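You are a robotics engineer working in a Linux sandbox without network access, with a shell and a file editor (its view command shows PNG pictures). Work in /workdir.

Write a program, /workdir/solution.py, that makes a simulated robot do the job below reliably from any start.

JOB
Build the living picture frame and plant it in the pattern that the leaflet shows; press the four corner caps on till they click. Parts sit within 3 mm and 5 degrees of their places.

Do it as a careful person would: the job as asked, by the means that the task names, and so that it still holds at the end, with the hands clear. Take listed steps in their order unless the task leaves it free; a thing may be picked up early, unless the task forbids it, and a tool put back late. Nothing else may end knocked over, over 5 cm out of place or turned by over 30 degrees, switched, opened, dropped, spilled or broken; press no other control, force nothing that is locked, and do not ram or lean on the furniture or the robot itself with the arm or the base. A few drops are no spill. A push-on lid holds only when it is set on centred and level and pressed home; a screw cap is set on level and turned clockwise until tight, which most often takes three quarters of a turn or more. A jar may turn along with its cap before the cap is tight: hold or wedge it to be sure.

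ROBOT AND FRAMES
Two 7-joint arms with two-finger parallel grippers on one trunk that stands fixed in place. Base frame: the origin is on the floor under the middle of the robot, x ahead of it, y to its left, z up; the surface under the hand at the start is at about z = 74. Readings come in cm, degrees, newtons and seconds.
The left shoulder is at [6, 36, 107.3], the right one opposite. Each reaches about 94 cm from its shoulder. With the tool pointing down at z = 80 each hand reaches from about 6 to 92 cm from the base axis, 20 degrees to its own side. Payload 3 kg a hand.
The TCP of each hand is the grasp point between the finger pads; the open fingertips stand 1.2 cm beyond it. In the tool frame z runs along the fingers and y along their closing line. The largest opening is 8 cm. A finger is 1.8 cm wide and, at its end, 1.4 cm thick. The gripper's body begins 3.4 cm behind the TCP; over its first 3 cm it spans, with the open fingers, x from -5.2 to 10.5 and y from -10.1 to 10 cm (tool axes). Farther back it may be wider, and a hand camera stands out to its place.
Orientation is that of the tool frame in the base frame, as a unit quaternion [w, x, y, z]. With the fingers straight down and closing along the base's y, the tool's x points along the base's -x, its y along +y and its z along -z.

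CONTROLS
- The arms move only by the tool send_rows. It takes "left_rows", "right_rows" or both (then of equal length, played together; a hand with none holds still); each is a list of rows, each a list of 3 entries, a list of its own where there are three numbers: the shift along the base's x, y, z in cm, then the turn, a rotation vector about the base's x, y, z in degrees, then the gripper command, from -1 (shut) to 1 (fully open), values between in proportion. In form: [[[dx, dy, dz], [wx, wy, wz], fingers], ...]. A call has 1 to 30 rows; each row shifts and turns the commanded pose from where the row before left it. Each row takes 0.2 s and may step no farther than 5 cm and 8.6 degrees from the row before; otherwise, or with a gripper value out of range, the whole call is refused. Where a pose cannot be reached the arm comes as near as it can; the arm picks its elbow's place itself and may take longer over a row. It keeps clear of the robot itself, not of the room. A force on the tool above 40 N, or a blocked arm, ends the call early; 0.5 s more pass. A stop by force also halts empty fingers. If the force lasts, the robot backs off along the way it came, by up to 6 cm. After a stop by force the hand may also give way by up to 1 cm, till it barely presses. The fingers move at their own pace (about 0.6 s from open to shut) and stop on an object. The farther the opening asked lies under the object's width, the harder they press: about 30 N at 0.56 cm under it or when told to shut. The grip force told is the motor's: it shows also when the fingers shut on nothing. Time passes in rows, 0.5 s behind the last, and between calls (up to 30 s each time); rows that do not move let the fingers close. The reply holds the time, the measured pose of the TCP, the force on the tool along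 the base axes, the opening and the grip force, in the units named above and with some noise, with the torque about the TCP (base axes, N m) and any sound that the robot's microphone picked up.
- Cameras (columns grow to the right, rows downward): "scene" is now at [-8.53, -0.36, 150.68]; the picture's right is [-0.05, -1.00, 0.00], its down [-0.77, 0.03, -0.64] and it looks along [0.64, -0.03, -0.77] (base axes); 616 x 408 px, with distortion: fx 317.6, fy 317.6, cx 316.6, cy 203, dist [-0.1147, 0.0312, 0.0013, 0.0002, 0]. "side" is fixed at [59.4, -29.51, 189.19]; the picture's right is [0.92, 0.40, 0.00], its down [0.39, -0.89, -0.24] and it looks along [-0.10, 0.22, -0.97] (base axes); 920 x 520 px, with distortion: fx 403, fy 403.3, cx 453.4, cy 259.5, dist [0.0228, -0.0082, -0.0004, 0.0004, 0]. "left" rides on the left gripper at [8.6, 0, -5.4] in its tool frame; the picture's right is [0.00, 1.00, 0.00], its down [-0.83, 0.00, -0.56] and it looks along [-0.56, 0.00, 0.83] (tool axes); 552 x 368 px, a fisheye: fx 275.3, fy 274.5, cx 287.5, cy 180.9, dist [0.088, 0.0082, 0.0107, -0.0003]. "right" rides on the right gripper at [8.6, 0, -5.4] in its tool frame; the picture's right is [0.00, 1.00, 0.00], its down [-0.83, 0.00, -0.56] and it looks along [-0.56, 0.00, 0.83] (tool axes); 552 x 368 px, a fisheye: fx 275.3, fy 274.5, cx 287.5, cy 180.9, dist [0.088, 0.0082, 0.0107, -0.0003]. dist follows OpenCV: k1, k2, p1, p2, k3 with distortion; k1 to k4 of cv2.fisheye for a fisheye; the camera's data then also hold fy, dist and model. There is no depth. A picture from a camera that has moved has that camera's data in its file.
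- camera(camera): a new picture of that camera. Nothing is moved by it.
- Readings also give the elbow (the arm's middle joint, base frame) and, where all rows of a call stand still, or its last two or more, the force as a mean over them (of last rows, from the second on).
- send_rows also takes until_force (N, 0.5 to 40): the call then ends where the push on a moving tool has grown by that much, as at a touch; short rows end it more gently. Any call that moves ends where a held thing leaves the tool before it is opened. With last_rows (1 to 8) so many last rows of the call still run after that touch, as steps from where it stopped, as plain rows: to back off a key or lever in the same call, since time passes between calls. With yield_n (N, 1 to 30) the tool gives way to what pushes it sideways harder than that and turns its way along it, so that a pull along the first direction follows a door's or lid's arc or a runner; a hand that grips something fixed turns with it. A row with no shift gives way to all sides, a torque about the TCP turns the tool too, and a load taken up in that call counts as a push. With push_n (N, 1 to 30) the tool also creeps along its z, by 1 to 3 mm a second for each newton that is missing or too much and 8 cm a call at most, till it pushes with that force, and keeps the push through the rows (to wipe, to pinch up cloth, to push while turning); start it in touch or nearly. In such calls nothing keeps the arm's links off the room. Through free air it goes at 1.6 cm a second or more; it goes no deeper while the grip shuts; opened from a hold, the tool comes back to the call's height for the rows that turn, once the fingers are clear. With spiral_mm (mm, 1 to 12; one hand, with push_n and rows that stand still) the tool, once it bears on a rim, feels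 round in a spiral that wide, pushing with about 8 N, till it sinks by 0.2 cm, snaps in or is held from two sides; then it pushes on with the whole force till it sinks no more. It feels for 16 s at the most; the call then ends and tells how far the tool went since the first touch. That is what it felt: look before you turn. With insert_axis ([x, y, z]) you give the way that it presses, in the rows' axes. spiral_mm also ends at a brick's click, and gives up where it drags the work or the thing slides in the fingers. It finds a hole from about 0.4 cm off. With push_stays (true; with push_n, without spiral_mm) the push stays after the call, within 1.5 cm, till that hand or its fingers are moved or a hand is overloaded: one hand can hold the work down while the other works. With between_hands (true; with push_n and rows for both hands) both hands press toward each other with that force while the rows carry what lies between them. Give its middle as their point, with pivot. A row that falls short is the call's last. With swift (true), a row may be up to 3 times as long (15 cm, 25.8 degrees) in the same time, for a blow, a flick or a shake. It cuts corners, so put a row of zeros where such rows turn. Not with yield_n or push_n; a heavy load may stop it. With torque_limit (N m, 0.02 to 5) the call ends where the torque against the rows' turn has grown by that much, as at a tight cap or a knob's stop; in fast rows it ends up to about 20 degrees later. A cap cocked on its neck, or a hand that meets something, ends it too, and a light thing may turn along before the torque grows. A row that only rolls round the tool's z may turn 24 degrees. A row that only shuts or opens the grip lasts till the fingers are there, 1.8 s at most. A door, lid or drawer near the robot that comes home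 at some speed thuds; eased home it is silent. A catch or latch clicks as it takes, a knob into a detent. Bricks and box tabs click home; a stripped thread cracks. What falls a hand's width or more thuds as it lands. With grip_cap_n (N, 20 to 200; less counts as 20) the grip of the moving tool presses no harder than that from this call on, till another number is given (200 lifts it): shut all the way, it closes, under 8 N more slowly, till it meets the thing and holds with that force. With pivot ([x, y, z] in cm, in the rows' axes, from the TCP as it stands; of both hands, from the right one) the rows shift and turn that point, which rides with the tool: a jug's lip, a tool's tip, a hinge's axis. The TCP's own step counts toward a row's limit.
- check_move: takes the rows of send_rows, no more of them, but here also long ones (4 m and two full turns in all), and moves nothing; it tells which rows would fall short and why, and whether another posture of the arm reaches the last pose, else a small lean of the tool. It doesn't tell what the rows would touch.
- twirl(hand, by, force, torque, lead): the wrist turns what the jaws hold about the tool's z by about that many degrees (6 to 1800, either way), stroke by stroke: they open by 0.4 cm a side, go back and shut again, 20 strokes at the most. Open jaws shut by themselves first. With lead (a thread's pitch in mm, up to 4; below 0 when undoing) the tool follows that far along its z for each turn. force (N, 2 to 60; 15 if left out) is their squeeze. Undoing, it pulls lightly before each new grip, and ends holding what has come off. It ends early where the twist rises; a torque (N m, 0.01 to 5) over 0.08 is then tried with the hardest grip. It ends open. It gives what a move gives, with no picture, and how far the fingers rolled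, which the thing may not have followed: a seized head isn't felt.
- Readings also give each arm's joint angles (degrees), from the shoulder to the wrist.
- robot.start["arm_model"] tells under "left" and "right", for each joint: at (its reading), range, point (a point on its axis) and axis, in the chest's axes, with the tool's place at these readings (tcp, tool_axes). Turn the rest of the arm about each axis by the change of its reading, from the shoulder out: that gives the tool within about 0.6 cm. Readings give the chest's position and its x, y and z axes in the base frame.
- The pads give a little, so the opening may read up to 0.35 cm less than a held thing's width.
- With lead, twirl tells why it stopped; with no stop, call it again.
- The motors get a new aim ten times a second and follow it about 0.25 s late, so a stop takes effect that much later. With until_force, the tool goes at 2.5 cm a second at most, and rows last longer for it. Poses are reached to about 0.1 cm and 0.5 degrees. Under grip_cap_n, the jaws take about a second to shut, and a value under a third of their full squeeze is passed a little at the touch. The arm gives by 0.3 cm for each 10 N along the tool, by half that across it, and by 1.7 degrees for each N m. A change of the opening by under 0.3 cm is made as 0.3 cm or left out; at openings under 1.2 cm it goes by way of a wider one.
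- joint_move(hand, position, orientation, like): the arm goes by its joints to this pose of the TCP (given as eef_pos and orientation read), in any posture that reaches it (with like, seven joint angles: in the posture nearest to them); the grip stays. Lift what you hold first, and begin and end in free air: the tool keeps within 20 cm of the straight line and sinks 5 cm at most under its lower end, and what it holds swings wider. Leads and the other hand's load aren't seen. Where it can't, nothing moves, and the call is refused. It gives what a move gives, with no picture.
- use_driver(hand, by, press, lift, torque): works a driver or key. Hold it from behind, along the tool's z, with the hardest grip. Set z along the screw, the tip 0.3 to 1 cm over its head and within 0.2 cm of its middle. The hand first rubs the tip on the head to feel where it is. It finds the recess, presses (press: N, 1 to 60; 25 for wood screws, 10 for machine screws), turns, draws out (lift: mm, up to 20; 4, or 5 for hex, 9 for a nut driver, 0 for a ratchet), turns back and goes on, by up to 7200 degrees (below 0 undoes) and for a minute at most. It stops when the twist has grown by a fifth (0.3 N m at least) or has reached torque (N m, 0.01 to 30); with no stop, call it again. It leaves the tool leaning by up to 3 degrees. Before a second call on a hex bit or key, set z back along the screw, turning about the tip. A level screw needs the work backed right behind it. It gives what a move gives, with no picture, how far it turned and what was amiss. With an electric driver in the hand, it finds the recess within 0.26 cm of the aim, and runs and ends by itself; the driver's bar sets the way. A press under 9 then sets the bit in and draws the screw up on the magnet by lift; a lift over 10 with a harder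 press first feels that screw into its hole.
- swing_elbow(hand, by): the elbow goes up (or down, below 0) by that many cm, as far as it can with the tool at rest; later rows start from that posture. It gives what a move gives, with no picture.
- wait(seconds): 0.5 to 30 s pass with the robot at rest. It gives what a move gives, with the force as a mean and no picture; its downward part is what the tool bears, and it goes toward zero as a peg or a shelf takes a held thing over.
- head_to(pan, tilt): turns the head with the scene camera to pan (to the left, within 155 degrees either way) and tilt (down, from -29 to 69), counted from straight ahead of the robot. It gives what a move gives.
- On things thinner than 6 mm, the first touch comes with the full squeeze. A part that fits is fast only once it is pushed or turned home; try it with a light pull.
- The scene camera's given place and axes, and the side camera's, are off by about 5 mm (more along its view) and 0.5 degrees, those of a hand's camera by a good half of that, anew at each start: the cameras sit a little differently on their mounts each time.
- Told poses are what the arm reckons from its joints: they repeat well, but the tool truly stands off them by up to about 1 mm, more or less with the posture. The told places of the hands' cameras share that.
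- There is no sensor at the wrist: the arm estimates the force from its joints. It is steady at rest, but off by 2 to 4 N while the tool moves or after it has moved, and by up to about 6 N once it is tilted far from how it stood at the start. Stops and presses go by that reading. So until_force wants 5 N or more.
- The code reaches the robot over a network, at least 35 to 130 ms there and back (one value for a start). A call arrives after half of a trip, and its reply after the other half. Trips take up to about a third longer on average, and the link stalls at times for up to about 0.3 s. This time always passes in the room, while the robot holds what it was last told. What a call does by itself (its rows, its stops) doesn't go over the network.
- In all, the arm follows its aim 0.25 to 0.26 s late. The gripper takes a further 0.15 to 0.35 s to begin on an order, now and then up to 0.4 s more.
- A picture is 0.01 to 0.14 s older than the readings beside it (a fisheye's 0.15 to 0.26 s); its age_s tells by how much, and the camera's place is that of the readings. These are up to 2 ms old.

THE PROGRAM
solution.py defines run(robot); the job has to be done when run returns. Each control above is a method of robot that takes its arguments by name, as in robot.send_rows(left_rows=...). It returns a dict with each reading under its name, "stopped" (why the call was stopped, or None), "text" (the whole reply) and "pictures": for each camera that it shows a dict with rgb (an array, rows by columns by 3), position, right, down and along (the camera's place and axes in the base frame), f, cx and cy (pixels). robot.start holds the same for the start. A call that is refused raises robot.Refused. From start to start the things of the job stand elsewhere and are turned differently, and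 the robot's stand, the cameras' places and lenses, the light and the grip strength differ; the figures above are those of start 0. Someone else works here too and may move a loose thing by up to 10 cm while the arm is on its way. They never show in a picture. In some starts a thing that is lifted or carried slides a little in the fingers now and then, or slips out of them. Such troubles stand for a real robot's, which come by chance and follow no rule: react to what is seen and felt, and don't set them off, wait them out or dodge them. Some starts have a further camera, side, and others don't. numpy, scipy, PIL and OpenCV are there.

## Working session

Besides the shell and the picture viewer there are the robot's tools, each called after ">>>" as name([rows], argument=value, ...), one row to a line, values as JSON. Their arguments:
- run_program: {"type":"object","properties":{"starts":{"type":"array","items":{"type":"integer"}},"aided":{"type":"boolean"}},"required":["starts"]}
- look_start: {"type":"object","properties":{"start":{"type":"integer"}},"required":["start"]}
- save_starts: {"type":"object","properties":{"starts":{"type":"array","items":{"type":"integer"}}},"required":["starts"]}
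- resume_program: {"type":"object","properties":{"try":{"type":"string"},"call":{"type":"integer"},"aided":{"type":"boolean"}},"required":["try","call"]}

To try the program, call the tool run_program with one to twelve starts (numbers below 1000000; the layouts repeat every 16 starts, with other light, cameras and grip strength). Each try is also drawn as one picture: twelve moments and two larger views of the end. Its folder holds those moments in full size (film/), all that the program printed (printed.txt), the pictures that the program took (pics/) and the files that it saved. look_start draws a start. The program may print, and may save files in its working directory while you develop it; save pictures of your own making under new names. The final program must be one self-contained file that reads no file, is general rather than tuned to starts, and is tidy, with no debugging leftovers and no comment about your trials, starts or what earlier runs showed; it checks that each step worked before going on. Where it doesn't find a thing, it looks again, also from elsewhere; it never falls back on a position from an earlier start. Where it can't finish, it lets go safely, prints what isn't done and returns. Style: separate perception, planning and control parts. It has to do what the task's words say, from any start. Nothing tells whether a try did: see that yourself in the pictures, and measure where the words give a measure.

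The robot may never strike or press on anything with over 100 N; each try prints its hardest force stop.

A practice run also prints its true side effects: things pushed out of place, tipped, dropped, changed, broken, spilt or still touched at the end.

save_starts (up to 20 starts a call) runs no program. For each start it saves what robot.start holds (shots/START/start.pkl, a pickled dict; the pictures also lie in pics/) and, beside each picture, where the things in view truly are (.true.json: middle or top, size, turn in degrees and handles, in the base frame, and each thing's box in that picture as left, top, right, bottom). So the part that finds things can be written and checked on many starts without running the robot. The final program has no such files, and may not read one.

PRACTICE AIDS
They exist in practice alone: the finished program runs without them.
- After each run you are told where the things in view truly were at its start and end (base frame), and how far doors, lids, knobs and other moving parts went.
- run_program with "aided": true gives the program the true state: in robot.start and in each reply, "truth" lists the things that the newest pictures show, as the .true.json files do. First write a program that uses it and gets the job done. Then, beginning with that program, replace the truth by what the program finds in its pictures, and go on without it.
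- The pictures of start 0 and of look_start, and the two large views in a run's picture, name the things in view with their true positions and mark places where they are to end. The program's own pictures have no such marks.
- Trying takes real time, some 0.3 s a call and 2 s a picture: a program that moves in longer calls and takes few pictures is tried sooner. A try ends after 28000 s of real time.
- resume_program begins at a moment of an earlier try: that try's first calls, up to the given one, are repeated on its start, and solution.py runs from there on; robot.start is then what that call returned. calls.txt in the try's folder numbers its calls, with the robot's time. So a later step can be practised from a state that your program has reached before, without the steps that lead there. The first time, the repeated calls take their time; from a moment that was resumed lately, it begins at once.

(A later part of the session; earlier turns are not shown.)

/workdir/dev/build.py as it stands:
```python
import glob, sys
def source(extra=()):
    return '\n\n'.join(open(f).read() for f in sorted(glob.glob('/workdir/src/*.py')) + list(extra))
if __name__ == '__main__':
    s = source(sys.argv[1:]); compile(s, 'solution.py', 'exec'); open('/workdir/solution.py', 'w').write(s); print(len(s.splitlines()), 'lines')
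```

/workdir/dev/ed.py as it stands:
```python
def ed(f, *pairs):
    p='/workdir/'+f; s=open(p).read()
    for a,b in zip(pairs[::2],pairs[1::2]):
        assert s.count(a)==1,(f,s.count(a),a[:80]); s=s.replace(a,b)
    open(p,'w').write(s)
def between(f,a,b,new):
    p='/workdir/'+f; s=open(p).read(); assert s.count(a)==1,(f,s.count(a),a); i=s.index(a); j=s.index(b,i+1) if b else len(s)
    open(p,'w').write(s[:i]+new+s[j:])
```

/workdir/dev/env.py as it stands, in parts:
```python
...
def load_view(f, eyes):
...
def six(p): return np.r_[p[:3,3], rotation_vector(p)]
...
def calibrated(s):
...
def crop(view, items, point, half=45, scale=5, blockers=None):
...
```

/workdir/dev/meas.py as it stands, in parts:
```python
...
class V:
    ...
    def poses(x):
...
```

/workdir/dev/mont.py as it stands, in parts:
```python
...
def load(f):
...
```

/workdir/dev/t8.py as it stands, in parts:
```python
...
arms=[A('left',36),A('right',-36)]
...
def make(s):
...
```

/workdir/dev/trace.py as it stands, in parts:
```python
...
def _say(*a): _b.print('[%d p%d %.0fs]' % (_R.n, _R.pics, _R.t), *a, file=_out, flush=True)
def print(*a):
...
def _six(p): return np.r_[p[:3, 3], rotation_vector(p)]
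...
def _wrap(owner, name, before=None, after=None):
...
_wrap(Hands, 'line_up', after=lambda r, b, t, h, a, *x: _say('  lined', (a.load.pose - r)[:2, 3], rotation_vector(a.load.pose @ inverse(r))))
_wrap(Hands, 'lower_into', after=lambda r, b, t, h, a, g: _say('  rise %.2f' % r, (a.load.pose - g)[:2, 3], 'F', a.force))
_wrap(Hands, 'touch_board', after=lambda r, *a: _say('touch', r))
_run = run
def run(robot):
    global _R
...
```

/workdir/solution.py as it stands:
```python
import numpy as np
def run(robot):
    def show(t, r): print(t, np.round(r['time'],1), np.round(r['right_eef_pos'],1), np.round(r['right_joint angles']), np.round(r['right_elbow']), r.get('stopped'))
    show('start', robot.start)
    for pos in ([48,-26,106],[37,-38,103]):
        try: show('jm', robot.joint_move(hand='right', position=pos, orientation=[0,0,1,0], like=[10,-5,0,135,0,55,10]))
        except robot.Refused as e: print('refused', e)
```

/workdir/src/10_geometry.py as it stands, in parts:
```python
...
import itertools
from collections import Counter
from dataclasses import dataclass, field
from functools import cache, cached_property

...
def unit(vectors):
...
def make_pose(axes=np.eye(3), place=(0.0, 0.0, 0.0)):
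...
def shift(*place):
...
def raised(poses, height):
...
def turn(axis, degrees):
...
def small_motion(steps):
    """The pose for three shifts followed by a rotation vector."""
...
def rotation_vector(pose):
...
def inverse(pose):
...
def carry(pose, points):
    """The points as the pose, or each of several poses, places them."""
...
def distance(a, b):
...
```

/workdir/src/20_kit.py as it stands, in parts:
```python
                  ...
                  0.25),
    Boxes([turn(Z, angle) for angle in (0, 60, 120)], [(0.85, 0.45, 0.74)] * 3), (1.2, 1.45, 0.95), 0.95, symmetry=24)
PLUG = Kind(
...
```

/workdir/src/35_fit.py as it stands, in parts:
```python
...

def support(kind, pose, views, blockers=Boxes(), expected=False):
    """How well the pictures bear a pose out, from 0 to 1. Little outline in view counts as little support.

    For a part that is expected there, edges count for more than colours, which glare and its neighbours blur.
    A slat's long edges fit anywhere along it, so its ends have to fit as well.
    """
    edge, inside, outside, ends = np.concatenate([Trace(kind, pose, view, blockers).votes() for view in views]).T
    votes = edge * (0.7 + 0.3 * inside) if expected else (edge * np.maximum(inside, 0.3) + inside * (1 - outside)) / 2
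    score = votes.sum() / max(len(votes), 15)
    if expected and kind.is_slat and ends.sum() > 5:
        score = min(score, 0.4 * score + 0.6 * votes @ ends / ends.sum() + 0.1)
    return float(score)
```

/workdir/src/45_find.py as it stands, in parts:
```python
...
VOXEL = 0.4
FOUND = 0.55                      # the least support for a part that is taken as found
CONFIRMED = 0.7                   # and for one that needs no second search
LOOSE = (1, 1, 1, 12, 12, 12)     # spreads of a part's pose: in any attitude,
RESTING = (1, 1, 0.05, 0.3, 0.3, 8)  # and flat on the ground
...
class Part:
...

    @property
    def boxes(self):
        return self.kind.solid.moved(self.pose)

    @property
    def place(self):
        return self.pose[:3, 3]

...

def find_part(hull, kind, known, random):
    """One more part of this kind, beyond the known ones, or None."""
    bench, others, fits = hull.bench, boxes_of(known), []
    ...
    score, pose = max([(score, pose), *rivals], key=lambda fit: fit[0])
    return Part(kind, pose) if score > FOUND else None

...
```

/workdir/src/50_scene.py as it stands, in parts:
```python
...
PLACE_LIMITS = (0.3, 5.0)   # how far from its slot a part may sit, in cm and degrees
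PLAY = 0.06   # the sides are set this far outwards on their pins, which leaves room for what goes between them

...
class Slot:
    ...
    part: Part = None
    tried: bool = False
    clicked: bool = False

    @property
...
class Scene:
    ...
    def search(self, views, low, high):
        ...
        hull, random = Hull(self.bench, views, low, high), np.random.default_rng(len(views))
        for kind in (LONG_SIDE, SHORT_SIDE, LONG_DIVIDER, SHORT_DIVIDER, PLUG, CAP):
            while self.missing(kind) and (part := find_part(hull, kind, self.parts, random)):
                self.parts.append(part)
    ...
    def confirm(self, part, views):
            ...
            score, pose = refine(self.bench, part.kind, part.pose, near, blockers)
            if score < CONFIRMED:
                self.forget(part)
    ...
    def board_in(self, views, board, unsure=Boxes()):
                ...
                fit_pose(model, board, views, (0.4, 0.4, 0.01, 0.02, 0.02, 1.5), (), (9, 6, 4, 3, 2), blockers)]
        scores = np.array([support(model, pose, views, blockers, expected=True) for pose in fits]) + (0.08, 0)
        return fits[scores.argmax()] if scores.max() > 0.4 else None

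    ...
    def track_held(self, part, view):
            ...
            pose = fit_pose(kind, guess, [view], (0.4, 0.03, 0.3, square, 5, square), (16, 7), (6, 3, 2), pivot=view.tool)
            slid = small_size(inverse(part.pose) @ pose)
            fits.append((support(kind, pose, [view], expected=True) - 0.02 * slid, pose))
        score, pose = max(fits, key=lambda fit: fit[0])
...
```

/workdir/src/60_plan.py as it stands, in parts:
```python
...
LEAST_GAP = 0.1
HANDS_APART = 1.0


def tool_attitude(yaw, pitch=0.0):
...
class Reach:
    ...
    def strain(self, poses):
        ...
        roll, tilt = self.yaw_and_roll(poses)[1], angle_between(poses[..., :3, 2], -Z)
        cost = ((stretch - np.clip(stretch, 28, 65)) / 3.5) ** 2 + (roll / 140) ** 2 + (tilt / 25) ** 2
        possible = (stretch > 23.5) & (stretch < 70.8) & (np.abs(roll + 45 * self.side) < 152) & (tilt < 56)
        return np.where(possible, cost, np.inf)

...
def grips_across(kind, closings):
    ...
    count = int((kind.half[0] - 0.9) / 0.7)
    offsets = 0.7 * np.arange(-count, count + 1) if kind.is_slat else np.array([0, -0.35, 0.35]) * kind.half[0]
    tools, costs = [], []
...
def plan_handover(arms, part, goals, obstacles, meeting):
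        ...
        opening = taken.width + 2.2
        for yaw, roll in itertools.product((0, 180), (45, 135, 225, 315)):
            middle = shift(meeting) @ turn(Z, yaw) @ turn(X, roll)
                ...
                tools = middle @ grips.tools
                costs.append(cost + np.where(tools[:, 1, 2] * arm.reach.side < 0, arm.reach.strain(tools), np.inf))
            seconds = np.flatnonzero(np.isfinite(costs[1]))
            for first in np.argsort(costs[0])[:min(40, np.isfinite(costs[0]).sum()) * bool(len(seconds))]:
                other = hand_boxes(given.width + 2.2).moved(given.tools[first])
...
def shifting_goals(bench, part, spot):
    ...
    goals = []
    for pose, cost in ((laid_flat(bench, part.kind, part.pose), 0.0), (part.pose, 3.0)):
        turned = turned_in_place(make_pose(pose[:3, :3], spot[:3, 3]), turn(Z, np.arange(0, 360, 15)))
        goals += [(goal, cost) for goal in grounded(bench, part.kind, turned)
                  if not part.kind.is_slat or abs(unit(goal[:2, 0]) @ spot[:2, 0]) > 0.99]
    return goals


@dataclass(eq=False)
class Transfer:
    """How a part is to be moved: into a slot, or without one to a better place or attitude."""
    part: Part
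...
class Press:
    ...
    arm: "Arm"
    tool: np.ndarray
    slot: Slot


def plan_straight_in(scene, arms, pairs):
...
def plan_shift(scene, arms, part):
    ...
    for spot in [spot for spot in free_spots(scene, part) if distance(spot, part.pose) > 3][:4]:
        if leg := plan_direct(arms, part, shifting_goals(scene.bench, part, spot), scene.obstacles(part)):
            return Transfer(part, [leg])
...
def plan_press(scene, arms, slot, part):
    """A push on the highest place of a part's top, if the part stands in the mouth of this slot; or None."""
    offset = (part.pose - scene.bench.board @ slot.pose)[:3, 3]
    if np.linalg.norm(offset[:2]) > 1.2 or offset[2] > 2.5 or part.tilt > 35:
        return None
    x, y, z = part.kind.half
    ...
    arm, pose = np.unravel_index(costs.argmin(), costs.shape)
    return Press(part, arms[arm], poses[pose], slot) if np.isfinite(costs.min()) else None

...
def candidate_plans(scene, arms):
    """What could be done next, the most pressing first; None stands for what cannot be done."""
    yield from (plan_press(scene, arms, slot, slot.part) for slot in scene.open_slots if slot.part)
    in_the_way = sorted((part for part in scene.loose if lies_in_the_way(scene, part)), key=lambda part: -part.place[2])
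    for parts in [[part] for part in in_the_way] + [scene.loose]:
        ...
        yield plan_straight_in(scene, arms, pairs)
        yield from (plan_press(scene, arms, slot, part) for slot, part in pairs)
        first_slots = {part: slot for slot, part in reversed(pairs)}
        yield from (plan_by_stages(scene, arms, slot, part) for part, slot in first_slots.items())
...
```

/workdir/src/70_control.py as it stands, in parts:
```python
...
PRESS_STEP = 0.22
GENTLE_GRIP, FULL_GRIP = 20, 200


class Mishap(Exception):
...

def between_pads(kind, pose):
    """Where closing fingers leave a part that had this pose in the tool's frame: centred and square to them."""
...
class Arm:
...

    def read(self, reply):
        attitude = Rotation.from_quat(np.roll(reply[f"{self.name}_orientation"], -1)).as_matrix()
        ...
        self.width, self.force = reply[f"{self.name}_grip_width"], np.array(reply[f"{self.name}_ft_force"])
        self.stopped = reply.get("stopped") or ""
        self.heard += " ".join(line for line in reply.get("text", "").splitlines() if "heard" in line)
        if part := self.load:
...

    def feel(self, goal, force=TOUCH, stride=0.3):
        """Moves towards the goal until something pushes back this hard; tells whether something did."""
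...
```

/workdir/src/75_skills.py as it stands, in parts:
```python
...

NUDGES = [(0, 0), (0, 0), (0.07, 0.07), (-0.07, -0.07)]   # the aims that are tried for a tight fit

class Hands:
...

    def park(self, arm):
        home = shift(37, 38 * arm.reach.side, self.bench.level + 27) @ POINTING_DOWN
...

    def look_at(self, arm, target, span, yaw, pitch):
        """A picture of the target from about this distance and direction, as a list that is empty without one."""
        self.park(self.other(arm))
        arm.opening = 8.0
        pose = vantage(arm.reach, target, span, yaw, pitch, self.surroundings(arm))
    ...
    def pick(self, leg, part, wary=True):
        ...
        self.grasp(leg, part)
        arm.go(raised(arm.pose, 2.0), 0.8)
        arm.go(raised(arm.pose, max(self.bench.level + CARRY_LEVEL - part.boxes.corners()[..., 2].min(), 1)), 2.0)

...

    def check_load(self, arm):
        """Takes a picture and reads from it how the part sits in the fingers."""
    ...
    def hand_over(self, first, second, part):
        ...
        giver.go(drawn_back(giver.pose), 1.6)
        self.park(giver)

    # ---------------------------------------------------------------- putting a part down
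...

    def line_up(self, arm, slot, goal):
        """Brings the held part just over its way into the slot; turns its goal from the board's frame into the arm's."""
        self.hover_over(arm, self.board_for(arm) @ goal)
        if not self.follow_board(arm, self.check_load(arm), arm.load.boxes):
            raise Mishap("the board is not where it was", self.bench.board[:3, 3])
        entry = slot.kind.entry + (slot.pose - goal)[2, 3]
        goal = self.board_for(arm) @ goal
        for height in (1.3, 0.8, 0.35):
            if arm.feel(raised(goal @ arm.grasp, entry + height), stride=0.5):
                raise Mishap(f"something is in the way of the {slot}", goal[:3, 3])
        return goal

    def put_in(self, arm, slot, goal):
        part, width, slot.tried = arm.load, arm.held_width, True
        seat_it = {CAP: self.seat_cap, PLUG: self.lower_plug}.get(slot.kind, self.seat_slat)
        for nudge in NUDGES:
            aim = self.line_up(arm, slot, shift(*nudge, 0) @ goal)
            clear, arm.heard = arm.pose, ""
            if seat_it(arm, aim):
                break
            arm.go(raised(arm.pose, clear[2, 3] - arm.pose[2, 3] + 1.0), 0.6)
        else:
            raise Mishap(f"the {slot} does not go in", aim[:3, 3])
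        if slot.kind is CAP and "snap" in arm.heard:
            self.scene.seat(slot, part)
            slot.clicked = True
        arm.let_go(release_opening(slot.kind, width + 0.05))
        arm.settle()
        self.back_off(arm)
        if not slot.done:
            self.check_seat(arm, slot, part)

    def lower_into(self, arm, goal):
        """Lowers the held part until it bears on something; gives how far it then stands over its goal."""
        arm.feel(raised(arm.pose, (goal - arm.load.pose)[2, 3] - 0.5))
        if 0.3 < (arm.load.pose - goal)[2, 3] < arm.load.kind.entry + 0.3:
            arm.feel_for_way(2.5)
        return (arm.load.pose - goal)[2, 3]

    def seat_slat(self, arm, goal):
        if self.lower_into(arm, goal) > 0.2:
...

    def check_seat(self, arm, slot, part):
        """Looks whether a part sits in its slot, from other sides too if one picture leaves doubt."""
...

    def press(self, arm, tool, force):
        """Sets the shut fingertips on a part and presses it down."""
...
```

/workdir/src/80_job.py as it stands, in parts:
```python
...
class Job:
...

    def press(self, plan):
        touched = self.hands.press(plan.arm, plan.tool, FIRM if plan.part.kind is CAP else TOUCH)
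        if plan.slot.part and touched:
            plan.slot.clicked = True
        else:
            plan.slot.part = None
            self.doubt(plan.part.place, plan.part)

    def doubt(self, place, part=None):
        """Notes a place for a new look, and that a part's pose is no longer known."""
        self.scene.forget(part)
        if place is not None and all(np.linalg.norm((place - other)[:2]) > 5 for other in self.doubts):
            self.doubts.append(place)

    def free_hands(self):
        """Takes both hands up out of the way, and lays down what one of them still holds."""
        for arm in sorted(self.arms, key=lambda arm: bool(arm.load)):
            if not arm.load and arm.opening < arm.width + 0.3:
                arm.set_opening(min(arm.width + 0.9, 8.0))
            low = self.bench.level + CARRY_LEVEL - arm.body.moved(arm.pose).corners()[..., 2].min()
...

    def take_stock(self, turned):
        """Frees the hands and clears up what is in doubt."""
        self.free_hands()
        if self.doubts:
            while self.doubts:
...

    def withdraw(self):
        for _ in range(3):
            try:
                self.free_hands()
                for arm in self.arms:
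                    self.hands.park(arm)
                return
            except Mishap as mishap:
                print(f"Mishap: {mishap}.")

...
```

```bash
cd /workdir; python3 - <<'EOF'
import sys; sys.path.insert(0,'dev')
from ed import ed, between
# ---------------- perception thresholds
between('src/35_fit.py','def support(',None,'''def support(kind, pose, views, blockers=Boxes(), expected=False):
    """How well the pictures bear a pose out, from 0 to 1. Little outline in view counts as little support.

    For a part that is expected there, edges count for more than colours, which glare and its neighbours blur.
    A slat's long edges fit anywhere along it, so its ends have to fit as well.
    """
    edge, inside, outside, ends = np.concatenate([Trace(kind, pose, view, blockers).votes() for view in views]).T
    votes, count = edge * (0.7 + 0.3 * inside), max(len(edge), 15)
    by_edges = votes.sum() / count
    if kind.is_slat and ends.sum() > 5:
        by_edges = min(by_edges, 0.4 * by_edges + 0.6 * votes @ ends / ends.sum() + 0.1)
    by_colour = (edge * np.maximum(inside, 0.3) + inside * (1 - outside)).sum() / (2 * count)
    return float(by_edges if expected else (by_edges + by_colour) / 2)
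''')
ed('src/45_find.py','''FOUND = 0.55                      # the least support for a part that is taken as found
CONFIRMED = 0.7                   # and for one that needs no second search
''','''FOUND = 0.55                      # the least support for a part that is taken as found
SURE = 0.68                       # and for one that no other kind of part could account for
''','def find_part(hull, kind, known, random):\n    """One more part of this kind, beyond the known ones, or None."""',
'def find_part(hull, kind, known, least, random):\n    """One more part of this kind beyond the known ones, with at least this support; or None."""',
'if score > FOUND else None','if score > least else None')
ed('src/50_scene.py','''        for kind in (LONG_SIDE, SHORT_SIDE, LONG_DIVIDER, SHORT_DIVIDER, PLUG, CAP):
            while self.missing(kind) and (part := find_part(hull, kind, self.parts, random)):''',
'''        for least, kind in itertools.product((SURE, FOUND), sorted(KINDS, key=lambda kind: -kind.half[0])):
            while self.missing(kind) and (part := find_part(hull, kind, self.parts, least, random)):''',
'score < CONFIRMED','score < SURE',
'''        scores = np.array([support(model, pose, views, blockers, expected=True) for pose in fits]) + (0.08, 0)
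        return fits[scores.argmax()] if scores.max() > 0.4 else None''',
'''        scores = np.array([support(model, pose, views, blockers, expected=True) for pose in fits])
        return fits[np.argmax(scores + (0.05, 0))] if scores.max() > FOUND else None''',
'PLAY = 0.06   # the sides are set this far outwards on their pins, which leaves room for what goes between them',
'PLAY = 0.09   # a side is slid this far outwards on its pins, which leaves room for what goes between the sides',
'''    tried: bool = False
''','''    tried: bool = False
    presses: int = 0
''','''    @property
    def catches(self):''','''    @property
    def outwards(self):
        """For a side, the direction away from the board's middle; nothing for other parts."""
        return unit(self.pose[:3, 3] * (1, 1, 0)) * (self.kind in (LONG_SIDE, SHORT_SIDE))

    @property
    def catches(self):''',
'''            slid = small_size(inverse(part.pose) @ pose)
            fits.append((support(kind, pose, [view], expected=True) - 0.02 * slid, pose))''',
'''            slid, risen = small_size(inverse(part.pose) @ pose), (pose - part.pose)[2, 3] > 0.1
            fits.append((support(kind, pose, [view], expected=True) - 0.02 * slid - 0.08 * risen, pose))''')
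# ---------------- planning
ed('src/60_plan.py','''        cost = ((stretch - np.clip(stretch, 28, 65)) / 3.5) ** 2 + (roll / 140) ** 2 + (tilt / 25) ** 2
        possible = (stretch > 23.5) & (stretch < 70.8) & (np.abs(roll + 45 * self.side) < 152) & (tilt < 56)
        return np.where(possible, cost, np.inf)''','''        twist = np.abs(roll + 45 * self.side)
        cost = ((stretch - np.clip(stretch, 28, 65)) / 3.5) ** 2 + (roll / 140) ** 2 + (tilt / 25) ** 2
        cost += (np.maximum(twist - 120, 0) / 20) ** 2
        return np.where((stretch > 23.5) & (stretch < 70.8) & (twist < 152) & (tilt < 56), cost, np.inf)''',
'''itertools.product((0, 180), (45, 135, 225, 315))''','''itertools.product(range(0, 360, 45), (45, 135, 225, 315))''',
'''                costs.append(cost + np.where(tools[:, 1, 2] * arm.reach.side < 0, arm.reach.strain(tools), np.inf))''',
'''                own_side = drawn_back(tools, 20.7)[:, 1, 3] * arm.reach.side > 4
                costs.append(cost + np.where(own_side, arm.reach.strain(tools), np.inf))''',
'''np.argsort(costs[0])[:min(40, np.isfinite(costs[0]).sum()) * bool(len(seconds))]''','''np.argsort(costs[0])[:min(25, np.isfinite(costs[0]).sum()) * bool(len(seconds))]''',
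'''    tool: np.ndarray
    slot: Slot
''','''    tool: np.ndarray
    depth: float
    slot: Slot
''',
'''    return Press(part, arms[arm], poses[pose], slot) if np.isfinite(costs.min()) else None''',
'''    return Press(part, arms[arm], poses[pose], point[2] - seat[2, 3] - z, slot) if np.isfinite(costs.min()) else None''',
'''    offset = (part.pose - scene.bench.board @ slot.pose)[:3, 3]
    if np.linalg.norm(offset[:2]) > 1.2 or offset[2] > 2.5 or part.tilt > 35:
        return None''','''    seat = scene.bench.board @ slot.pose
    offset, turned = (part.pose - seat)[:3, 3], slot.misfit(scene.bench.board, part.pose)[1]
    if np.linalg.norm(offset[:2]) > (1.2 if part.kind is PLUG else 0.5) or offset[2] > part.kind.entry - 0.5 \\
            or turned > (15 if part.kind.is_slat else 30) or slot.presses >= PRESSES_PER_SLOT:
        return None''',
'HANDS_APART = 1.0\n','HANDS_APART = 1.0\nPRESSES_PER_SLOT = 3\n',
'''    yield from (plan_press(scene, arms, slot, slot.part) for slot in scene.open_slots if slot.part)
''','''    for slot in scene.open_slots:
        parts = [slot.part] if slot.part else filter(slot.takes, scene.loose)
        yield from (plan_press(scene, arms, slot, part) for part in parts)
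''','''        yield from (plan_press(scene, arms, slot, part) for slot, part in pairs)
''','')
# ---------------- control
ed('src/70_control.py','GENTLE_GRIP, FULL_GRIP = 20, 200\n','GENTLE_GRIP, FULL_GRIP = 20, 200\nUSUAL_POSTURE = [10, -5, 0, 135, 0, 55, 10]\n',
'''def between_pads(''','''def part_way(start, end, share):
    step = inverse(start) @ end
    return start @ small_motion(share * np.r_[step[:3, 3], rotation_vector(step)])


def between_pads(''',
'''        self.stopped = reply.get("stopped") or ""
''','''        self.wound = abs(reply[f"{self.name}_joint angles"][2]) > 42
        self.stopped = reply.get("stopped") or ""
''',
'''    def feel(self, goal''','''    def unwind(self, goal):
        """Goes to the goal by the joints, into the arm's usual posture."""
        orientation = np.roll(Rotation.from_matrix(goal[:3, :3]).as_quat(), 1).tolist()
        with suppress(self.robot.Refused):
            self.read(self.robot.joint_move(hand=self.name, position=goal[:3, 3].tolist(), orientation=orientation,
                                            like=USUAL_POSTURE))

    def feel(self, goal''',
'''    def read(self, reply):''','''    def rise_over(self, goal):
        """How far the held part stands over this pose."""
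        return (self.load.pose - goal)[2, 3]

    def read(self, reply):''')
ed('src/10_geometry.py','from collections import Counter\n','from collections import Counter\nfrom contextlib import suppress\n')
between('src/75_skills.py','    def park(self, arm):','    def look_at(','''    def unwind(self, arm):
        """If an empty arm has wound its shoulder round, takes its hand into free air and straightens the arm there."""
        if arm.wound and not arm.load:
            free = shift(48, 26 * arm.reach.side, self.bench.level + 30)
            self.travel(arm, turned_in_place(free, arm.pose))
            arm.unwind(free @ POINTING_DOWN)

    def park(self, arm):
        home = shift(37, 38 * arm.reach.side, self.bench.level + 27) @ POINTING_DOWN
        for _ in range(2):
            self.unwind(arm)
            if distance(arm.pose, home) > 2:
                self.travel(arm, home)

    def make_ready(self, arm):
        self.park(self.other(arm))
        self.unwind(arm)

''')
ed('src/75_skills.py','''        self.park(self.other(arm))
        arm.opening = 8.0''','''        self.make_ready(arm)
        arm.opening = 8.0''',
'''        self.park(self.other(arm))
        self.travel(arm, drawn_back(leg.tool_at(part)), leg.opening)''','''        self.make_ready(arm)
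        self.travel(arm, drawn_back(leg.tool_at(part)), leg.opening)''',
'''        arm.go(raised(arm.pose, 2.0), 0.8)
''','''        self.lift_out(arm)
''',
'''    def check_load(self, arm):''','''    def lift_out(self, arm):
        """Lifts the held part a little. If it is stuck in the frame and takes that along, it is put back and let go."""
        part, start = arm.load, arm.pose
        arm.go(raised(start, 1.8), 0.6)
        in_frame = part.kind.is_slat and self.bench.ground(part.place) == self.bench.level
        if in_frame and not self.follow_board(arm, arm.look(), part.boxes):
            arm.feel(start)
            arm.let_go(release_opening(part.kind, arm.width))
            raise Mishap(f"the {part.kind.name} is stuck in the frame", part.place, part)

    def check_load(self, arm):''',
'''        self.park(giver)
''','''        self.park(giver)
''')
between('src/75_skills.py','    def line_up(','    def check_seat(','''    def line_up(self, arm, slot, goal):
        """Brings the held part just over its way into the slot; turns its goal from the board's frame into the arm's."""
        self.hover_over(arm, self.board_for(arm) @ goal)
        if not self.follow_board(arm, self.check_load(arm), arm.load.boxes):
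            raise Mishap("the board is not where it was", self.bench.board[:3, 3])
        entry = slot.kind.entry + (slot.pose - goal)[2, 3]
        goal = self.board_for(arm) @ goal
        for height, gain in APPROACH:
            aim = raised(goal @ arm.grasp, entry + height)
            if arm.feel(part_way(raised(arm.pose, (aim - arm.pose)[2, 3]), aim, gain), stride=0.5):
                raise Mishap(f"something is in the way of the {slot}", goal[:3, 3])
        return goal

    def put_in(self, arm, slot, goal):
        part, width, slot.tried = arm.load, arm.held_width, True
        seat_it = {LONG_SIDE: self.seat_side, SHORT_SIDE: self.seat_side, CAP: self.seat_cap, PLUG: self.lower_plug,
                   LONG_DIVIDER: self.seat_divider, SHORT_DIVIDER: self.seat_divider}[slot.kind]
        for nudge in NUDGES:
            aim = self.line_up(arm, slot, shift(nudge - PLAY * slot.outwards) @ goal)
            clear, arm.heard = arm.pose[2, 3] + 1.0, ""
            if seat_it(arm, slot, aim):
                break
            self.lift_out(arm)
            arm.go(raised(arm.pose, max(clear - arm.pose[2, 3], 0.3)), 0.6)
        else:
            raise Mishap(f"the {slot} does not go in", aim[:3, 3])
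        if slot.kind is CAP and "snap" in arm.heard:
            self.scene.seat(slot, part)
            slot.clicked = True
        arm.let_go(release_opening(slot.kind, width + 0.05))
        arm.settle()
        self.back_off(arm)
        if not slot.done:
            self.check_seat(arm, slot, part)

    def hangs_level(self, arm):
        """Whether a picture shows the held slat level; one that is caught by one end tips in the fingers."""
        self.check_load(arm)
        return abs(arm.load.pose[2, 0]) * 2 * arm.load.kind.half[0] < 0.6

    def lower_into(self, arm, goal, height=-0.5, drift=np.zeros(3)):
        """Lowers the held part to this height over its goal; if it bears on a rim before, feels round for the way in."""
        kind = arm.load.kind
        caught = arm.feel(shift(drift + Z * (height - arm.rise_over(goal))) @ arm.pose)
        if caught and 0.3 < arm.rise_over(goal) < kind.entry + 0.3 and (kind is CAP or self.hangs_level(arm)):
            arm.feel_for_way(2.5)

    def seat_side(self, arm, slot, goal):
        """Threads a side on its pins and slides it down them. Once it is on, it is not pulled back: it might jam."""
        kind, outwards = slot.kind, goal[:3, :3] @ slot.pose[:3, :3].T @ slot.outwards
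        self.lower_into(arm, goal, kind.entry - 0.3 - 0.04 * kind.half[0])
        depth = kind.entry - arm.rise_over(goal)
        if depth < 0.25 or depth < 1.2 and not self.hangs_level(arm):
            return False
        arm.send([(*(PLAY + 0.06) * outwards, 0, 0, 0)])
        self.lower_into(arm, goal, drift=0.08 * outwards)
        arm.go(raised(arm.pose, 0.15))
        return True

    def seat_divider(self, arm, slot, goal):
        self.lower_into(arm, goal)
        if arm.rise_over(goal) > 0.2:
            return False
        arm.go(raised(arm.pose, 0.25))
        return self.hangs_level(arm)

    def seat_cap(self, arm, slot, goal):
        self.lower_into(arm, goal)
        on_pin = arm.rise_over(goal) < 0.45 or "snap" in arm.heard
        if on_pin:
            arm.bear_down(FIRM)
        return on_pin

    def lower_plug(self, arm, slot, goal):
        if arm.feel(raised(arm.pose, -arm.rise_over(goal))):
            arm.go(raised(arm.pose, 0.3))
        return arm.rise_over(goal) < 0.7

''')
ed('src/75_skills.py','goal[:3, :3] @ slot.pose[:3, :3].T @ slot.outwards','self.bench.board[:3, :3] @ slot.outwards',
'NUDGES = [(0, 0), (0, 0), (0.07, 0.07), (-0.07, -0.07)]   # the aims that are tried for a tight fit',
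'''NUDGES = np.array([(0, 0, 0), (0, 0, 0), (0.07, 0.07, 0), (-0.07, -0.07, 0)])   # the aims tried for a tight fit
# The last steps down to a slot: their heights, and the share of the arm's error that each takes out.
APPROACH = ((1.5, 1), (1.1, 1), (0.7, 1 / 2), (0.35, 1 / 3))''')
between('src/75_skills.py','    def press(self, arm',None,'''    def press(self, plan):
        """Sets the shut fingertips on a part and presses it down; tells whether they met it."""
        arm, tool, kind = plan.arm, plan.tool, plan.part.kind
        self.make_ready(arm)
        self.travel(arm, raised(tool, 4), 0.0)
        arm.heard = ""
        touched = arm.feel(raised(tool, -plan.depth - 0.8))
        if touched and kind.is_slat and (arm.pose - tool)[2, 3] + plan.depth > 0.3:
            arm.feel_for_way(2.0)
        if touched and kind is CAP:
            arm.bear_down(FIRM)
        arm.go(raised(tool, HOVER), 1.6)
        return touched
''')
ed('src/80_job.py','''        touched = self.hands.press(plan.arm, plan.tool, FIRM if plan.part.kind is CAP else TOUCH)
        if plan.slot.part and touched:''','''        plan.slot.presses += 1
        if self.hands.press(plan) and plan.slot.part:''')
between('src/80_job.py','    def free_hands(self):','    def take_stock(','''    def free_hand(self, arm):
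        """Takes a hand up out of the way, and lays down what it still holds."""
        if not arm.load and arm.opening < arm.width + 0.3:
            arm.set_opening(min(arm.width + 0.9, 8.0))
        low = self.bench.level + CARRY_LEVEL - arm.body.moved(arm.pose).corners()[..., 2].min()
        if low > 1:
            self.hands.back_off(arm, low)
        if part := arm.load:
            self.hands.park(self.hands.other(arm))
            self.hands.set_down(arm, plan_lay_down(self.scene, arm))
            self.doubt(part.place, part)

''')
ed('src/80_job.py','''        self.free_hands()
        if self.doubts:''','''        for arm in sorted(self.arms, key=lambda arm: bool(arm.load)):
            self.free_hand(arm)
        if self.doubts:''')
between('src/80_job.py','    def withdraw(self):','def run(','''    def withdraw(self):
        for arm, step in itertools.product(self.arms * 2, (self.free_hand, self.hands.park)):
            try:
                step(arm)
            except Mishap as mishap:
                print(f"Mishap: {mishap}.")


''')
ed('dev/trace.py',"""after=lambda r, b, t, h, a, g: _say('  rise %.2f' % r,""","""after=lambda r, b, t, h, a, g, *x, **k: _say('  rise %.2f' % a.rise_over(g),""",
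"_wrap(Hands, 'touch_board'","_wrap(Arm, 'unwind', after=lambda r, b, t, a, g: _say('  unwind', a.name, a.wound))\n_wrap(Hands, 'touch_board'")
EOF
cat dev/t8.py; cd dev; cp ../src/45_find.py /tmp/; sed -i 's/find_part(hull, kind, known, random)/find_part(hull, kind, known, 0.55, random)/' t8.py; cd ..; time python3 dev/t8.py v 3 | cut -c1-200 | head -8
```

```text
from env import *
class A:
    def __init__(s,n,y): s.name=n; s.reach=Reach((6,y,107.3))
arms=[A('left',36),A('right',-36)]
PAT=['purple','blue','gold','green','green','gold','blue','purple']
CAPS={1:[(7.5,-44.2),(13.8,-23.6),(-4.6,-43.3),(11.9,-38)],2:[(-.6,-32.1),(-4.3,-16),(4.6,-29.4),(-19.6,-44,90)],3:[(21,-30.6),(2.7,-40),(2.4,-46.3),(-13.9,-44)],5:[(18.8,-28.3),(8.9,-44.9),(12.35,-12.1),(5.7,-41.2)],
 9:[(19.2,-35.9),(15.7,-30),(18.5,-46.5),(-20,-46.2)],11:[(20.5,-42.4),(15.6,-38.4),(4.95,-16.3),(-19,-44,180)],14:[(19.4,-35.9),(16.9,-41.1),(-16,-46.1,90),(11.2,-15)],15:[(8.5,-38.6),(3.8,-37.8),(4.8,-44.5),(-8.8,-43.4)]}
def make(s):
    B=true_board(s); bench=Bench(B); bench.mat=(-21,34.5,-45,45); sc=Scene(bench); sc.adopt(PAT)
    for k,p,n,t in true_parts(s):
        if t: p=grounded(bench,k,p@turn(X,90)) if t==90 else raised(p,.2)
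        sc.parts.append(Part(k,p,{'purple':'purple','blue':'blue','golden':'gold','houseleek':'green'}.get(n.split()[0],'')))
        if 'divider' in n: bench.add_stand(sc.parts[-1])
    for c in CAPS.get(s,[(-20,-28),(-19.5,-34),(-19.5,-39),(-19.5,-43)]): sc.parts.append(Part(CAP,grounded(bench,CAP,B@shift(c[0],c[1],0)@turn(Z,20*(len(c)>2))@turn(X,c[2] if len(c)>2 else 0))))
    return sc
def desc(leg,part):
    a,b=leg.tool_at(part),leg.goal@leg.grasp; r=leg.arm.reach
    return f'{leg.arm.name[0]} c{leg.cost:.1f} o{leg.opening:.1f} k{leg.skew:.0f} g{leg.grasp[:3,3].round(1).tolist()} yaw {r.yaw_and_roll(a)[0]:.0f}>{r.yaw_and_roll(b)[0]:.0f} tilt {angle_between(a[:3,2],-Z):.0f}>{angle_between(b[:3,2],-Z):.0f}'
if __name__=='__main__':
  for k in KINDS: print(k.name,[(g.width,len(g.tools)) for g in grips_of(k)])
  for s in [int(a) for a in sys.argv[2:]] or range(16):
    sc=make(s); T=time.time(); n=0
    while todo:=sc.open_slots:
            t=time.time(); p=plan_next(sc,arms); n+=1
            if p is None or n>30: print(s,'STUCK',todo[0],'%.1fs'%(time.time()-t)); break
            odd=not p.slot or len(p.legs)>1 or p.legs[0].cost>5
            if odd or sys.argv[1]=='v': print(s,str(p.slot).replace(' of the board','') if p.slot else 'stage '+p.part.kind.name+str(p.legs[-1].goal[:2,3]),*[desc(l,p.part) for l in p.legs],'%.1fs'%(time.time()-t))
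            if p.slot: sc.seat(p.slot,p.part); p.slot.clicked=True
            else: p.part.pose=laid_flat(sc.bench,p.part.kind,p.legs[-1].goal)
    print(s,'moves',n,'%.1fs'%(time.time()-T))
long side [(np.float64(2.0), 1294), (np.float64(4.0), 2392)]
short side [(np.float64(2.0), 806), (np.float64(4.0), 1400)]
cap [(np.float64(1.76), 324), (np.float64(1.52), 36)]
long divider [(np.float64(0.8), 1150), (np.float64(3.8), 2256)]
short divider [(np.float64(0.8), 637), (np.float64(3.4), 1312)]
plug [(np.float64(4.54), 161)]
3 long side at x 6.5, y 0.0 r c0.6 o4.2 k0 g[-4.9, 0.0, 0.9] yaw 0>90 tilt 0>0 2.0s
3 long side at x -6.5, y 0.0 r c0.8 o4.2 k0 g[-6.3, 0.0, 0.9] yaw 6>90 tilt 0>0 0.8s
real	0m17.770s
user	0m17.038s
sys	0m0.565s
```

```bash
cd /workdir; sed -i "s/  for k in KINDS: print.*/  pass/" dev/t8.py; (python3 dev/t8.py q 3 9 2 > /tmp/o1.txt 2>&1 & python3 dev/t8.py q 14 11 15 > /tmp/o2.txt 2>&1; wait); cat /tmp/o1.txt /tmp/o2.txt | cut -c1-210
```

```text
3 short side at x 0.0, y -12.3 r c11.6 o6.2 k0 g[4.2, 1.2, 0.0] yaw 2>90 tilt 0>45 l c0.0 o4.2 k0 g[-3.0, 0.0, 0.9] yaw -188>0 tilt 90>10 2.2s
3 moves 20 17.4s
9 cap at x 6.4, y 12.2 r c7.6 o4.0 k0 g[-0.3, 0.0, 1.1] yaw -0>30 tilt 30>30 0.9s
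9 cap at x -6.4, y 12.2 r c6.7 o4.0 k0 g[-0.7, 0.0, 0.9] yaw -0>45 tilt 20>20 0.3s
9 STUCK cap at x -6.4, y -12.2 of the board 4.1s
9 moves 8 9.3s
2 stage cap[ 54.  -11.5] r c10.3 o4.0 k0 g[0.0, 0.9, 0.2] yaw 110>-90 tilt 10>50 2.8s
2 moves 21 18.8s
14 short side at x 0.0, y -12.3 r c11.6 o6.2 k0 g[4.2, 1.2, 0.0] yaw 9>90 tilt 0>45 l c0.0 o4.2 k0 g[-3.0, 0.0, 0.9] yaw -181>0 tilt 90>10 2.2s
14 STUCK cap at x -6.4, y -12.2 of the board 7.4s
14 moves 8 14.9s
11 stage cap[ 49.  -16.5] r c8.5 o4.0 k0 g[0.2, -0.2, -1.1] yaw 65>45 tilt 30>30 2.8s
11 stage cap[ 49.  -16.5] l c12.2 o4.0 k0 g[-0.0, -1.1, 0.2] yaw -122>-135 tilt 10>50 2.9s
11 moves 22 21.8s
15 short side at x 0.0, y -12.3 r c6.6 o5.0 k20 g[-1.4, 0.0, 0.9] yaw -94>0 tilt 20>0 0.2s
15 purple plug at x -2.9, y -8.7 l c6.3 o6.7 k0 g[-0.0, -0.2, 1.9] yaw 43>-0 tilt 30>30 0.0s
15 moves 20 10.9s
```

```bash
cd /workdir; cat > dev/t14.py <<'EOF'
from t8 import *
s=int(sys.argv[1]); sc=make(s)
while (p:=plan_next(sc,arms)) and p.slot:
    sc.seat(p.slot,p.part); p.slot.clicked=True
cap=[p for p in sc.loose if p.kind is CAP][0]; print(six(cap.pose), p)
for q in sc.loose:
    if distance(q.pose,cap.pose)<16: print(q.kind.name,six(q.pose))
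ob=sc.obstacles(cap)
for g in grips_of(CAP):
    c,tw,op,sk=pick_options(arms[1],cap,g,ob); print('pick',np.isfinite(c).sum(),c.min())
    tools=(cap.pose@CAP.twins)[:,None]@g.tools; tools=tools.reshape(-1,4,4); st=arms[1].reach.strain(tools); ok=np.isfinite(st); print(' reach',ok.sum())
    for name,o in (('all',ob),('bench',sc.bench.solids),('parts',boxes_of(q for q in sc.parts if q is not cap))):
        gp=hand_boxes(g.width+0.7).clearance(o,tools[ok],1.0); print(' ',name,gp.max(),(gp>0.1).sum())
    for i in np.argsort(c)[:3]: T=cap.pose@tw[i]@g.tools[i]; print('   ',c[i],six(T@POINTING_DOWN.T))
    pl=place_options(arms[1],CAP,g,slot_goals(sc.open_slots[0],sc.bench.board),ob)[0]; print(' place',np.isfinite(pl).sum(),(np.isfinite(pl)&np.isfinite(c)).sum())
print([six(x)[:2] for x in free_spots(sc,cap)])
EOF
python3 dev/t14.py 9; python3 dev/t14.py 14; ls runs/008_start25 runs/008_start30 | head -50 | tr '\n' ' '
```

```text
[ 90.5  -46.    74.76   0.     0.     0.  ] None
cap [ 90.5  -46.    74.76   0.     0.     0.  ]
pick 0 inf
 reach 277
  all -0.46573886409263454 0
  bench -0.46573886409263454 0
  parts 1.0 277
    inf [ 89.62 -46.    74.76   0.   -90.     0.  ]
    inf [ 89.62 -46.    75.07   0.   -90.     0.  ]
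    inf [ 89.62 -46.    74.45   0.   -90.     0.  ]
 place 64 0
pick 0 inf
 reach 0
[ 51.   -45.6   74.88  89.    15.69  15.69] None
short divider [ 54.5 -31.   76.6   0.    0.    0. ]
short divider [ 54.5 -35.5  76.6   0.    0.    0. ]
short divider [ 54.5 -40.   76.6   0.    0.    0. ]
cap [ 51.   -45.6   74.88  89.    15.69  15.69]
pick 6 3.860507463749802
 reach 1170
  all 0.11875015128500044 6
  bench 0.11875015128500044 6
  parts 1.0 716
    3.860507463749802 [ 50.73 -45.7   75.97  13.08  -9.16 -69.58]
    4.289830428737886 [ 50.83 -45.99  75.97  13.08  -9.16 -69.58]
    4.293613259911824 [ 50.62 -45.41  75.97  13.08  -9.16 -69.58]
 place 64 0
pick 0 inf
 reach 126
  all -0.09000000000001473 0
  bench -0.09000000000001473 0
  parts 1.0 82
    inf [ 51.   -45.6   74.   177.27  31.26  -0.  ]
    inf [ 51.29 -45.49  74.   177.27  31.26  -0.  ]
    inf [ 50.71 -45.71  74.   177.27  31.26  -0.  ]
 place 0 0
[array([ 59. , -16.5]), array([ 53. , -14.5]), array([ 61. , -22.5]), array([ 55. , -24.5]), array([ 67. , -16.5]), array([ 67. , -24.5]), array([ 65. , -30.5]), array([55. , 15.5])]
runs/008_start25: calL0.pkl calL1.pkl calL2.pkl calL3.pkl calR0.pkl calR1.pkl calR2.pkl calR3.pkl calls.txt film film.png leaflet.pkl pics printed.txt solution.py surL0.pkl surL1.pkl surL2.pkl surR0.pkl surR1.pkl surR2.pkl surR3.pkl  runs/008_start30: calL0.pkl calL1.pkl calL2.pkl calL3.pkl calR0.pkl calR1.pkl calR2.pkl calR3.pkl calls.txt film film.png leaflet.pkl pics printed.txt solution.py surL0.pkl surL1.pkl surL2.pkl surR0.pkl surR1.pkl surR2.pkl surR3.pkl Traceback (most recent call last):
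  File "/workdir/dev/t14.py", line 13, in <module>
    gp=hand_boxes(g.width+0.7).clearance(o,tools[ok],1.0); print(' ',name,gp.max(),(gp>0.1).sum())
                                                                          ~~~~~~^^
    return umr_maximum(a, axis, None, out, keepdims, initial, where)
ValueError: zero-size array to reduction operation maximum which has no identity
```

```bash
cd /workdir; cat > dev/t15.py <<'EOF'
from env import *
ims=[]
for s,c in ((25,(18.5,-46.5)),(30,(-16,-46.1))):
    eyes,B=calibrated(s); P=carry(B,np.array([*c,-1.3])); V=[load_view(f'/workdir/runs/008_start{s}/surR{i}.pkl',eyes) for i in range(4)]
    V=sorted([v for v in V if v.shows(P[None])[0]],key=lambda v:np.linalg.norm(v.pose[:3,3]-P))
    ims+=[crop(v,[],P,32,6) for v in (V*2)[:3]]
cv2.imwrite('/tmp/a.png',np.vstack([np.hstack(ims[:3]),np.hstack(ims[3:])]))
EOF
python3 dev/t15.py
```

```text
(no output)
```

View /tmp/a.png

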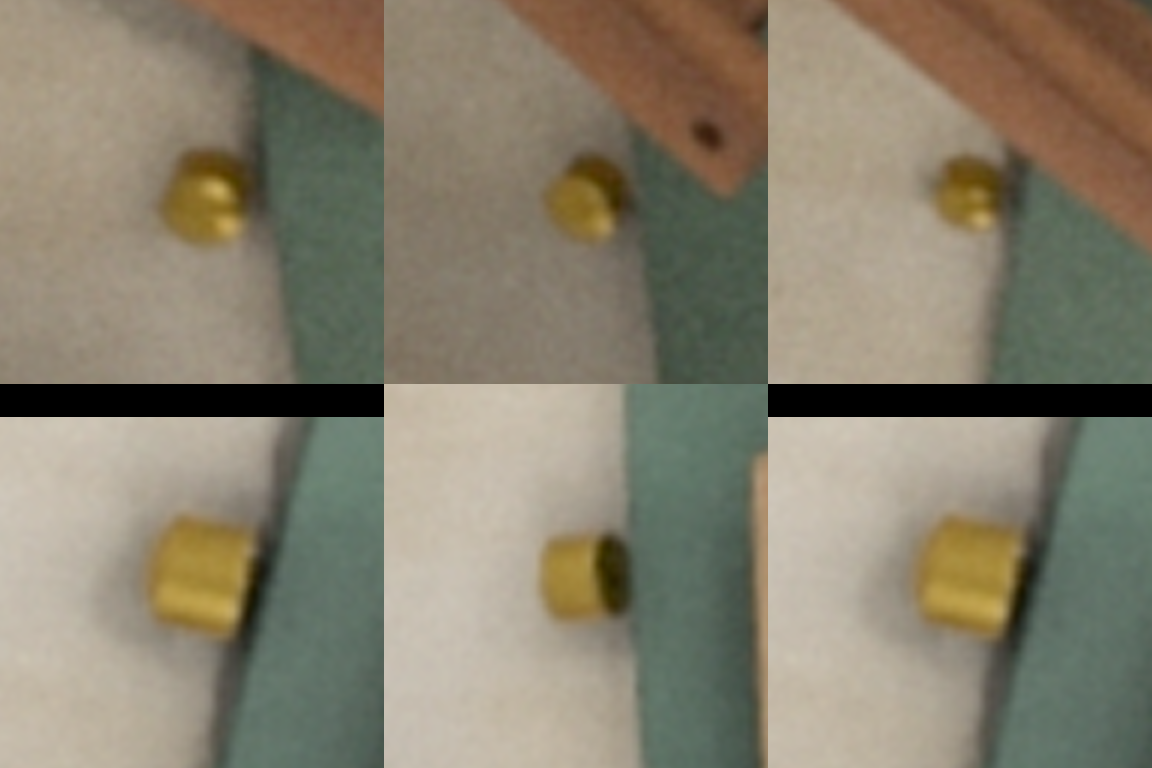

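```bash
cd /workdir; python3 - <<'EOF'
import sys; sys.path.insert(0,'dev')
from ed import ed, between
ed('src/20_kit.py','(1.2, 1.45, 0.95), 0.95,','(1.2, 1.45, 0.95, 0.7, 0.45), 0.95,')
ed('src/60_plan.py','np.array([0, -0.35, 0.35]) * kind.half[0]','np.arange(-2, 3) * 0.3 * kind.half[0] ** 0.5',
'''    for pose, cost in ((laid_flat(bench, part.kind, part.pose), 0.0), (part.pose, 3.0)):
        turned = turned_in_place(make_pose(pose[:3, :3], spot[:3, 3]), turn(Z, np.arange(0, 360, 15)))
        goals += [(goal, cost) for goal in grounded(bench, part.kind, turned)
                  if not part.kind.is_slat or abs(unit(goal[:2, 0]) @ spot[:2, 0]) > 0.99]
    return goals''','''    for pose, cost in ((laid_flat(bench, part.kind, part.pose), 0.0), (part.pose, 3.0)):
        turned = turned_in_place(make_pose(pose[:3, :3], spot[:3, 3]), turn(Z, np.arange(0, 360, 15)))
        goals += [(goal, cost) for goal in grounded(bench, part.kind, turned)
                  if not part.kind.is_slat or abs(unit(goal[:2, 0]) @ spot[:2, 0]) > 0.99]
    return goals


def with_twins(kind, goals):
    """The goals, each in the two of its like attitudes in which the fingers close most nearly level."""
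    return [(twin, cost) for goal, cost in goals for twin in sorted(goal @ kind.twins, key=lambda pose: abs(pose[2, 1]))[:2]]''',
'plan_direct(arms, part, shifting_goals(scene.bench, part, spot), scene.obstacles(part))','plan_direct(arms, part, with_twins(part.kind, shifting_goals(scene.bench, part, spot)), scene.obstacles(part))')
ed('dev/t8.py','turn(Z,20*(len(c)>2))','turn(Z,5*(len(c)>2))','(-16,-46.1,90)','(-16,-45.85,90)')
ed('dev/t14.py',"gp.max(),","gp.max(initial=-9),")
EOF
(python3 dev/t8.py q 9 2 > /tmp/o1.txt 2>&1 & python3 dev/t8.py q 14 11  > /tmp/o2.txt 2>&1; wait); cat /tmp/o1.txt /tmp/o2.txt | cut -c1-210
```

```text
9 cap at x 6.4, y 12.2 r c7.4 o4.0 k0 g[-0.7, 0.0, 1.2] yaw -0>45 tilt 30>30 1.6s
9 cap at x -6.4, y 12.2 r c6.4 o4.0 k0 g[-0.4, 0.0, 1.2] yaw 0>45 tilt 20>20 0.6s
9 STUCK cap at x -6.4, y -12.2 of the board 8.1s
9 moves 8 15.0s
2 stage cap[ 54.  -11.5] r c10.1 o4.0 k0 g[0.0, 0.9, 0.2] yaw 95>-90 tilt 10>50 5.5s
2 moves 21 29.2s
14 short side at x 0.0, y -12.3 r c11.6 o6.2 k0 g[4.2, 1.2, 0.0] yaw 9>90 tilt 0>45 l c0.0 o4.2 k0 g[-3.0, 0.0, 0.9] yaw -181>0 tilt 90>10 2.2s
14 stage cap[ 59.  -16.5] r c11.1 o4.0 k0 g[0.0, 1.4, 0.2] yaw 95>-90 tilt 10>50 4.3s
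14 moves 21 21.4s
11 stage cap[ 49.  -16.5] r c8.4 o4.0 k0 g[0.2, -0.3, -1.1] yaw 65>45 tilt 30>30 5.2s
11 stage cap[ 49.  -16.5] l c12.7 o4.0 k0 g[-0.0, -1.4, 0.2] yaw -127>-135 tilt 10>50 5.4s
11 moves 22 33.6s
```

```bash
cd /workdir; cat > dev/ex6.py <<'EOF'
def _shallow(cap, h, pitch, yaw=0):
    A = tool_attitude(yaw, -pitch); corner = A[:3, :3] @ np.array([0.8, 0, 1.2])
    low = A[:3, :3] @ np.array([0.9, 0, 1.2])
    place = np.r_[cap.place[:2] - A[:2, :3] @ np.array([0.65, 0, 1.2]), cap.place[2] - 0.76 + h - low[2]]
    return make_pose(A[:3, :3], place)
def _run(robot):
    job = Job(robot); job.prepare(); H, arm, sc = job.hands, job.arms[1], job.scene
    caps = sorted([p for p in sc.parts if p.kind is CAP], key=lambda p: p.place[2])
    _say([_six(c.pose) for c in caps], job.bench.mat)
    near = min([c for c in caps if c.place[2] > 75.3], key=lambda c: c.place[0])
    far = max([c for c in caps if c.place[2] < 75.3], key=lambda c: c.place[0])
    for cap, h in ((far, 1.02), (near, 1.05), (near, 1.15), (near, 1.25), (near, 1.35)):
        try:
            H.travel(arm, drawn_back(_shallow(cap, h, 30)), 3.2); v = arm.look(); sc.track(cap, v)
            tool = _shallow(cap, h, 30); _say('strain', arm.reach.strain(tool), _six(cap.pose))
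            arm.go(drawn_back(tool, 5.7)); arm.feel(drawn_back(tool, .6), stride=.5); t = arm.feel(tool)
            _say('h', h, 'touched', t, (arm.pose - tool)[:3, 3]); arm.set_opening(0.0); arm.settle(); _say('width', arm.width, arm.force)
            p = arm.pose; arm.go(raised(p, 1.0), .4); arm.look(); _say('width up', arm.width)
            if cap is far: p = shift(0, -2, 0) @ p; arm.go(raised(p, 1.0), .5)
            arm.feel(raised(p, -.05)); arm.set_opening(3.2); arm.go(drawn_back(arm.pose), 1.6); arm.look()
        except Mishap as m: _say(m)
EOF
python3 dev/build.py dev/trace.py dev/ex6.py; python3 dev/replay.py 013_start2 2>&1 | tail -3; cut -c1-150 /tmp/replay/trace.txt | tail -5
```

```text
2367 lines
CRASH ValueError('max() iterable argument is empty')
  File "/workdir/solution.py", line 2357, in _run
    far = max([c for c in caps if c.place[2] < 75.3], key=lambda c: c.place[0])
ValueError: max() iterable argument is empty

[78 p21 109s] END cpu 25 MB 300
```

```bash
cd /workdir; python3 - <<'EOF'
s=open('dev/ex6.py').read().replace("def _run(robot):\n","_normal = _run\ndef _run(robot):\n    if np.linalg.norm(find_board(robot)[:2, 3] - (72, .5)) > 3.5: return _normal(robot)\n")
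open('dev/ex6.py','w').write(s)
EOF
python3 dev/build.py dev/trace.py dev/ex6.py; python3 dev/replay.py 013_start2 2>&1 | tail -3; cut -c1-150 /tmp/replay/trace.txt | tail -8
```

```text
2369 lines
diverged at 98 of 701: send_rows
[78 p21 109s] search 8.2s dropped [] new ['purple plug [67.4, 24.2, 76.4] t0', 'gold plug [68.7, 32.5, 76.4] t0', 'gold plug [58.0, 46.9, 76.4] t0', '
[78 p21 109s] PLAN 2.2s long side [60.1, -19.6, 76.9] t0 -> long side at x 6.5, y 0.0 of the board r c0.8 o4.2 k0 g[-4.9, 0.0, 0.9] yaw -0>90 tilt 0>0
[81 p22 134s]   track True [ 0.   -0.04 -0.02  0.02 -0.06 -0.04] sup 0.78
[86 p22 141s]   hold 2.00
[92 p23 150s]   held [ 0.03 -0.01 -0.01 -0.01  0.5  -0.03] sup 0.83
[92 p23 150s]   board [ 0.    0.02 -0.  ] 0.94 [-0.  0.  0.]
[96 p23 159s] Mishap: something is in the way of the long side at x 6.5, y 0.0 of the board.
[97 p23 160s] END cpu 27 MB 300
```

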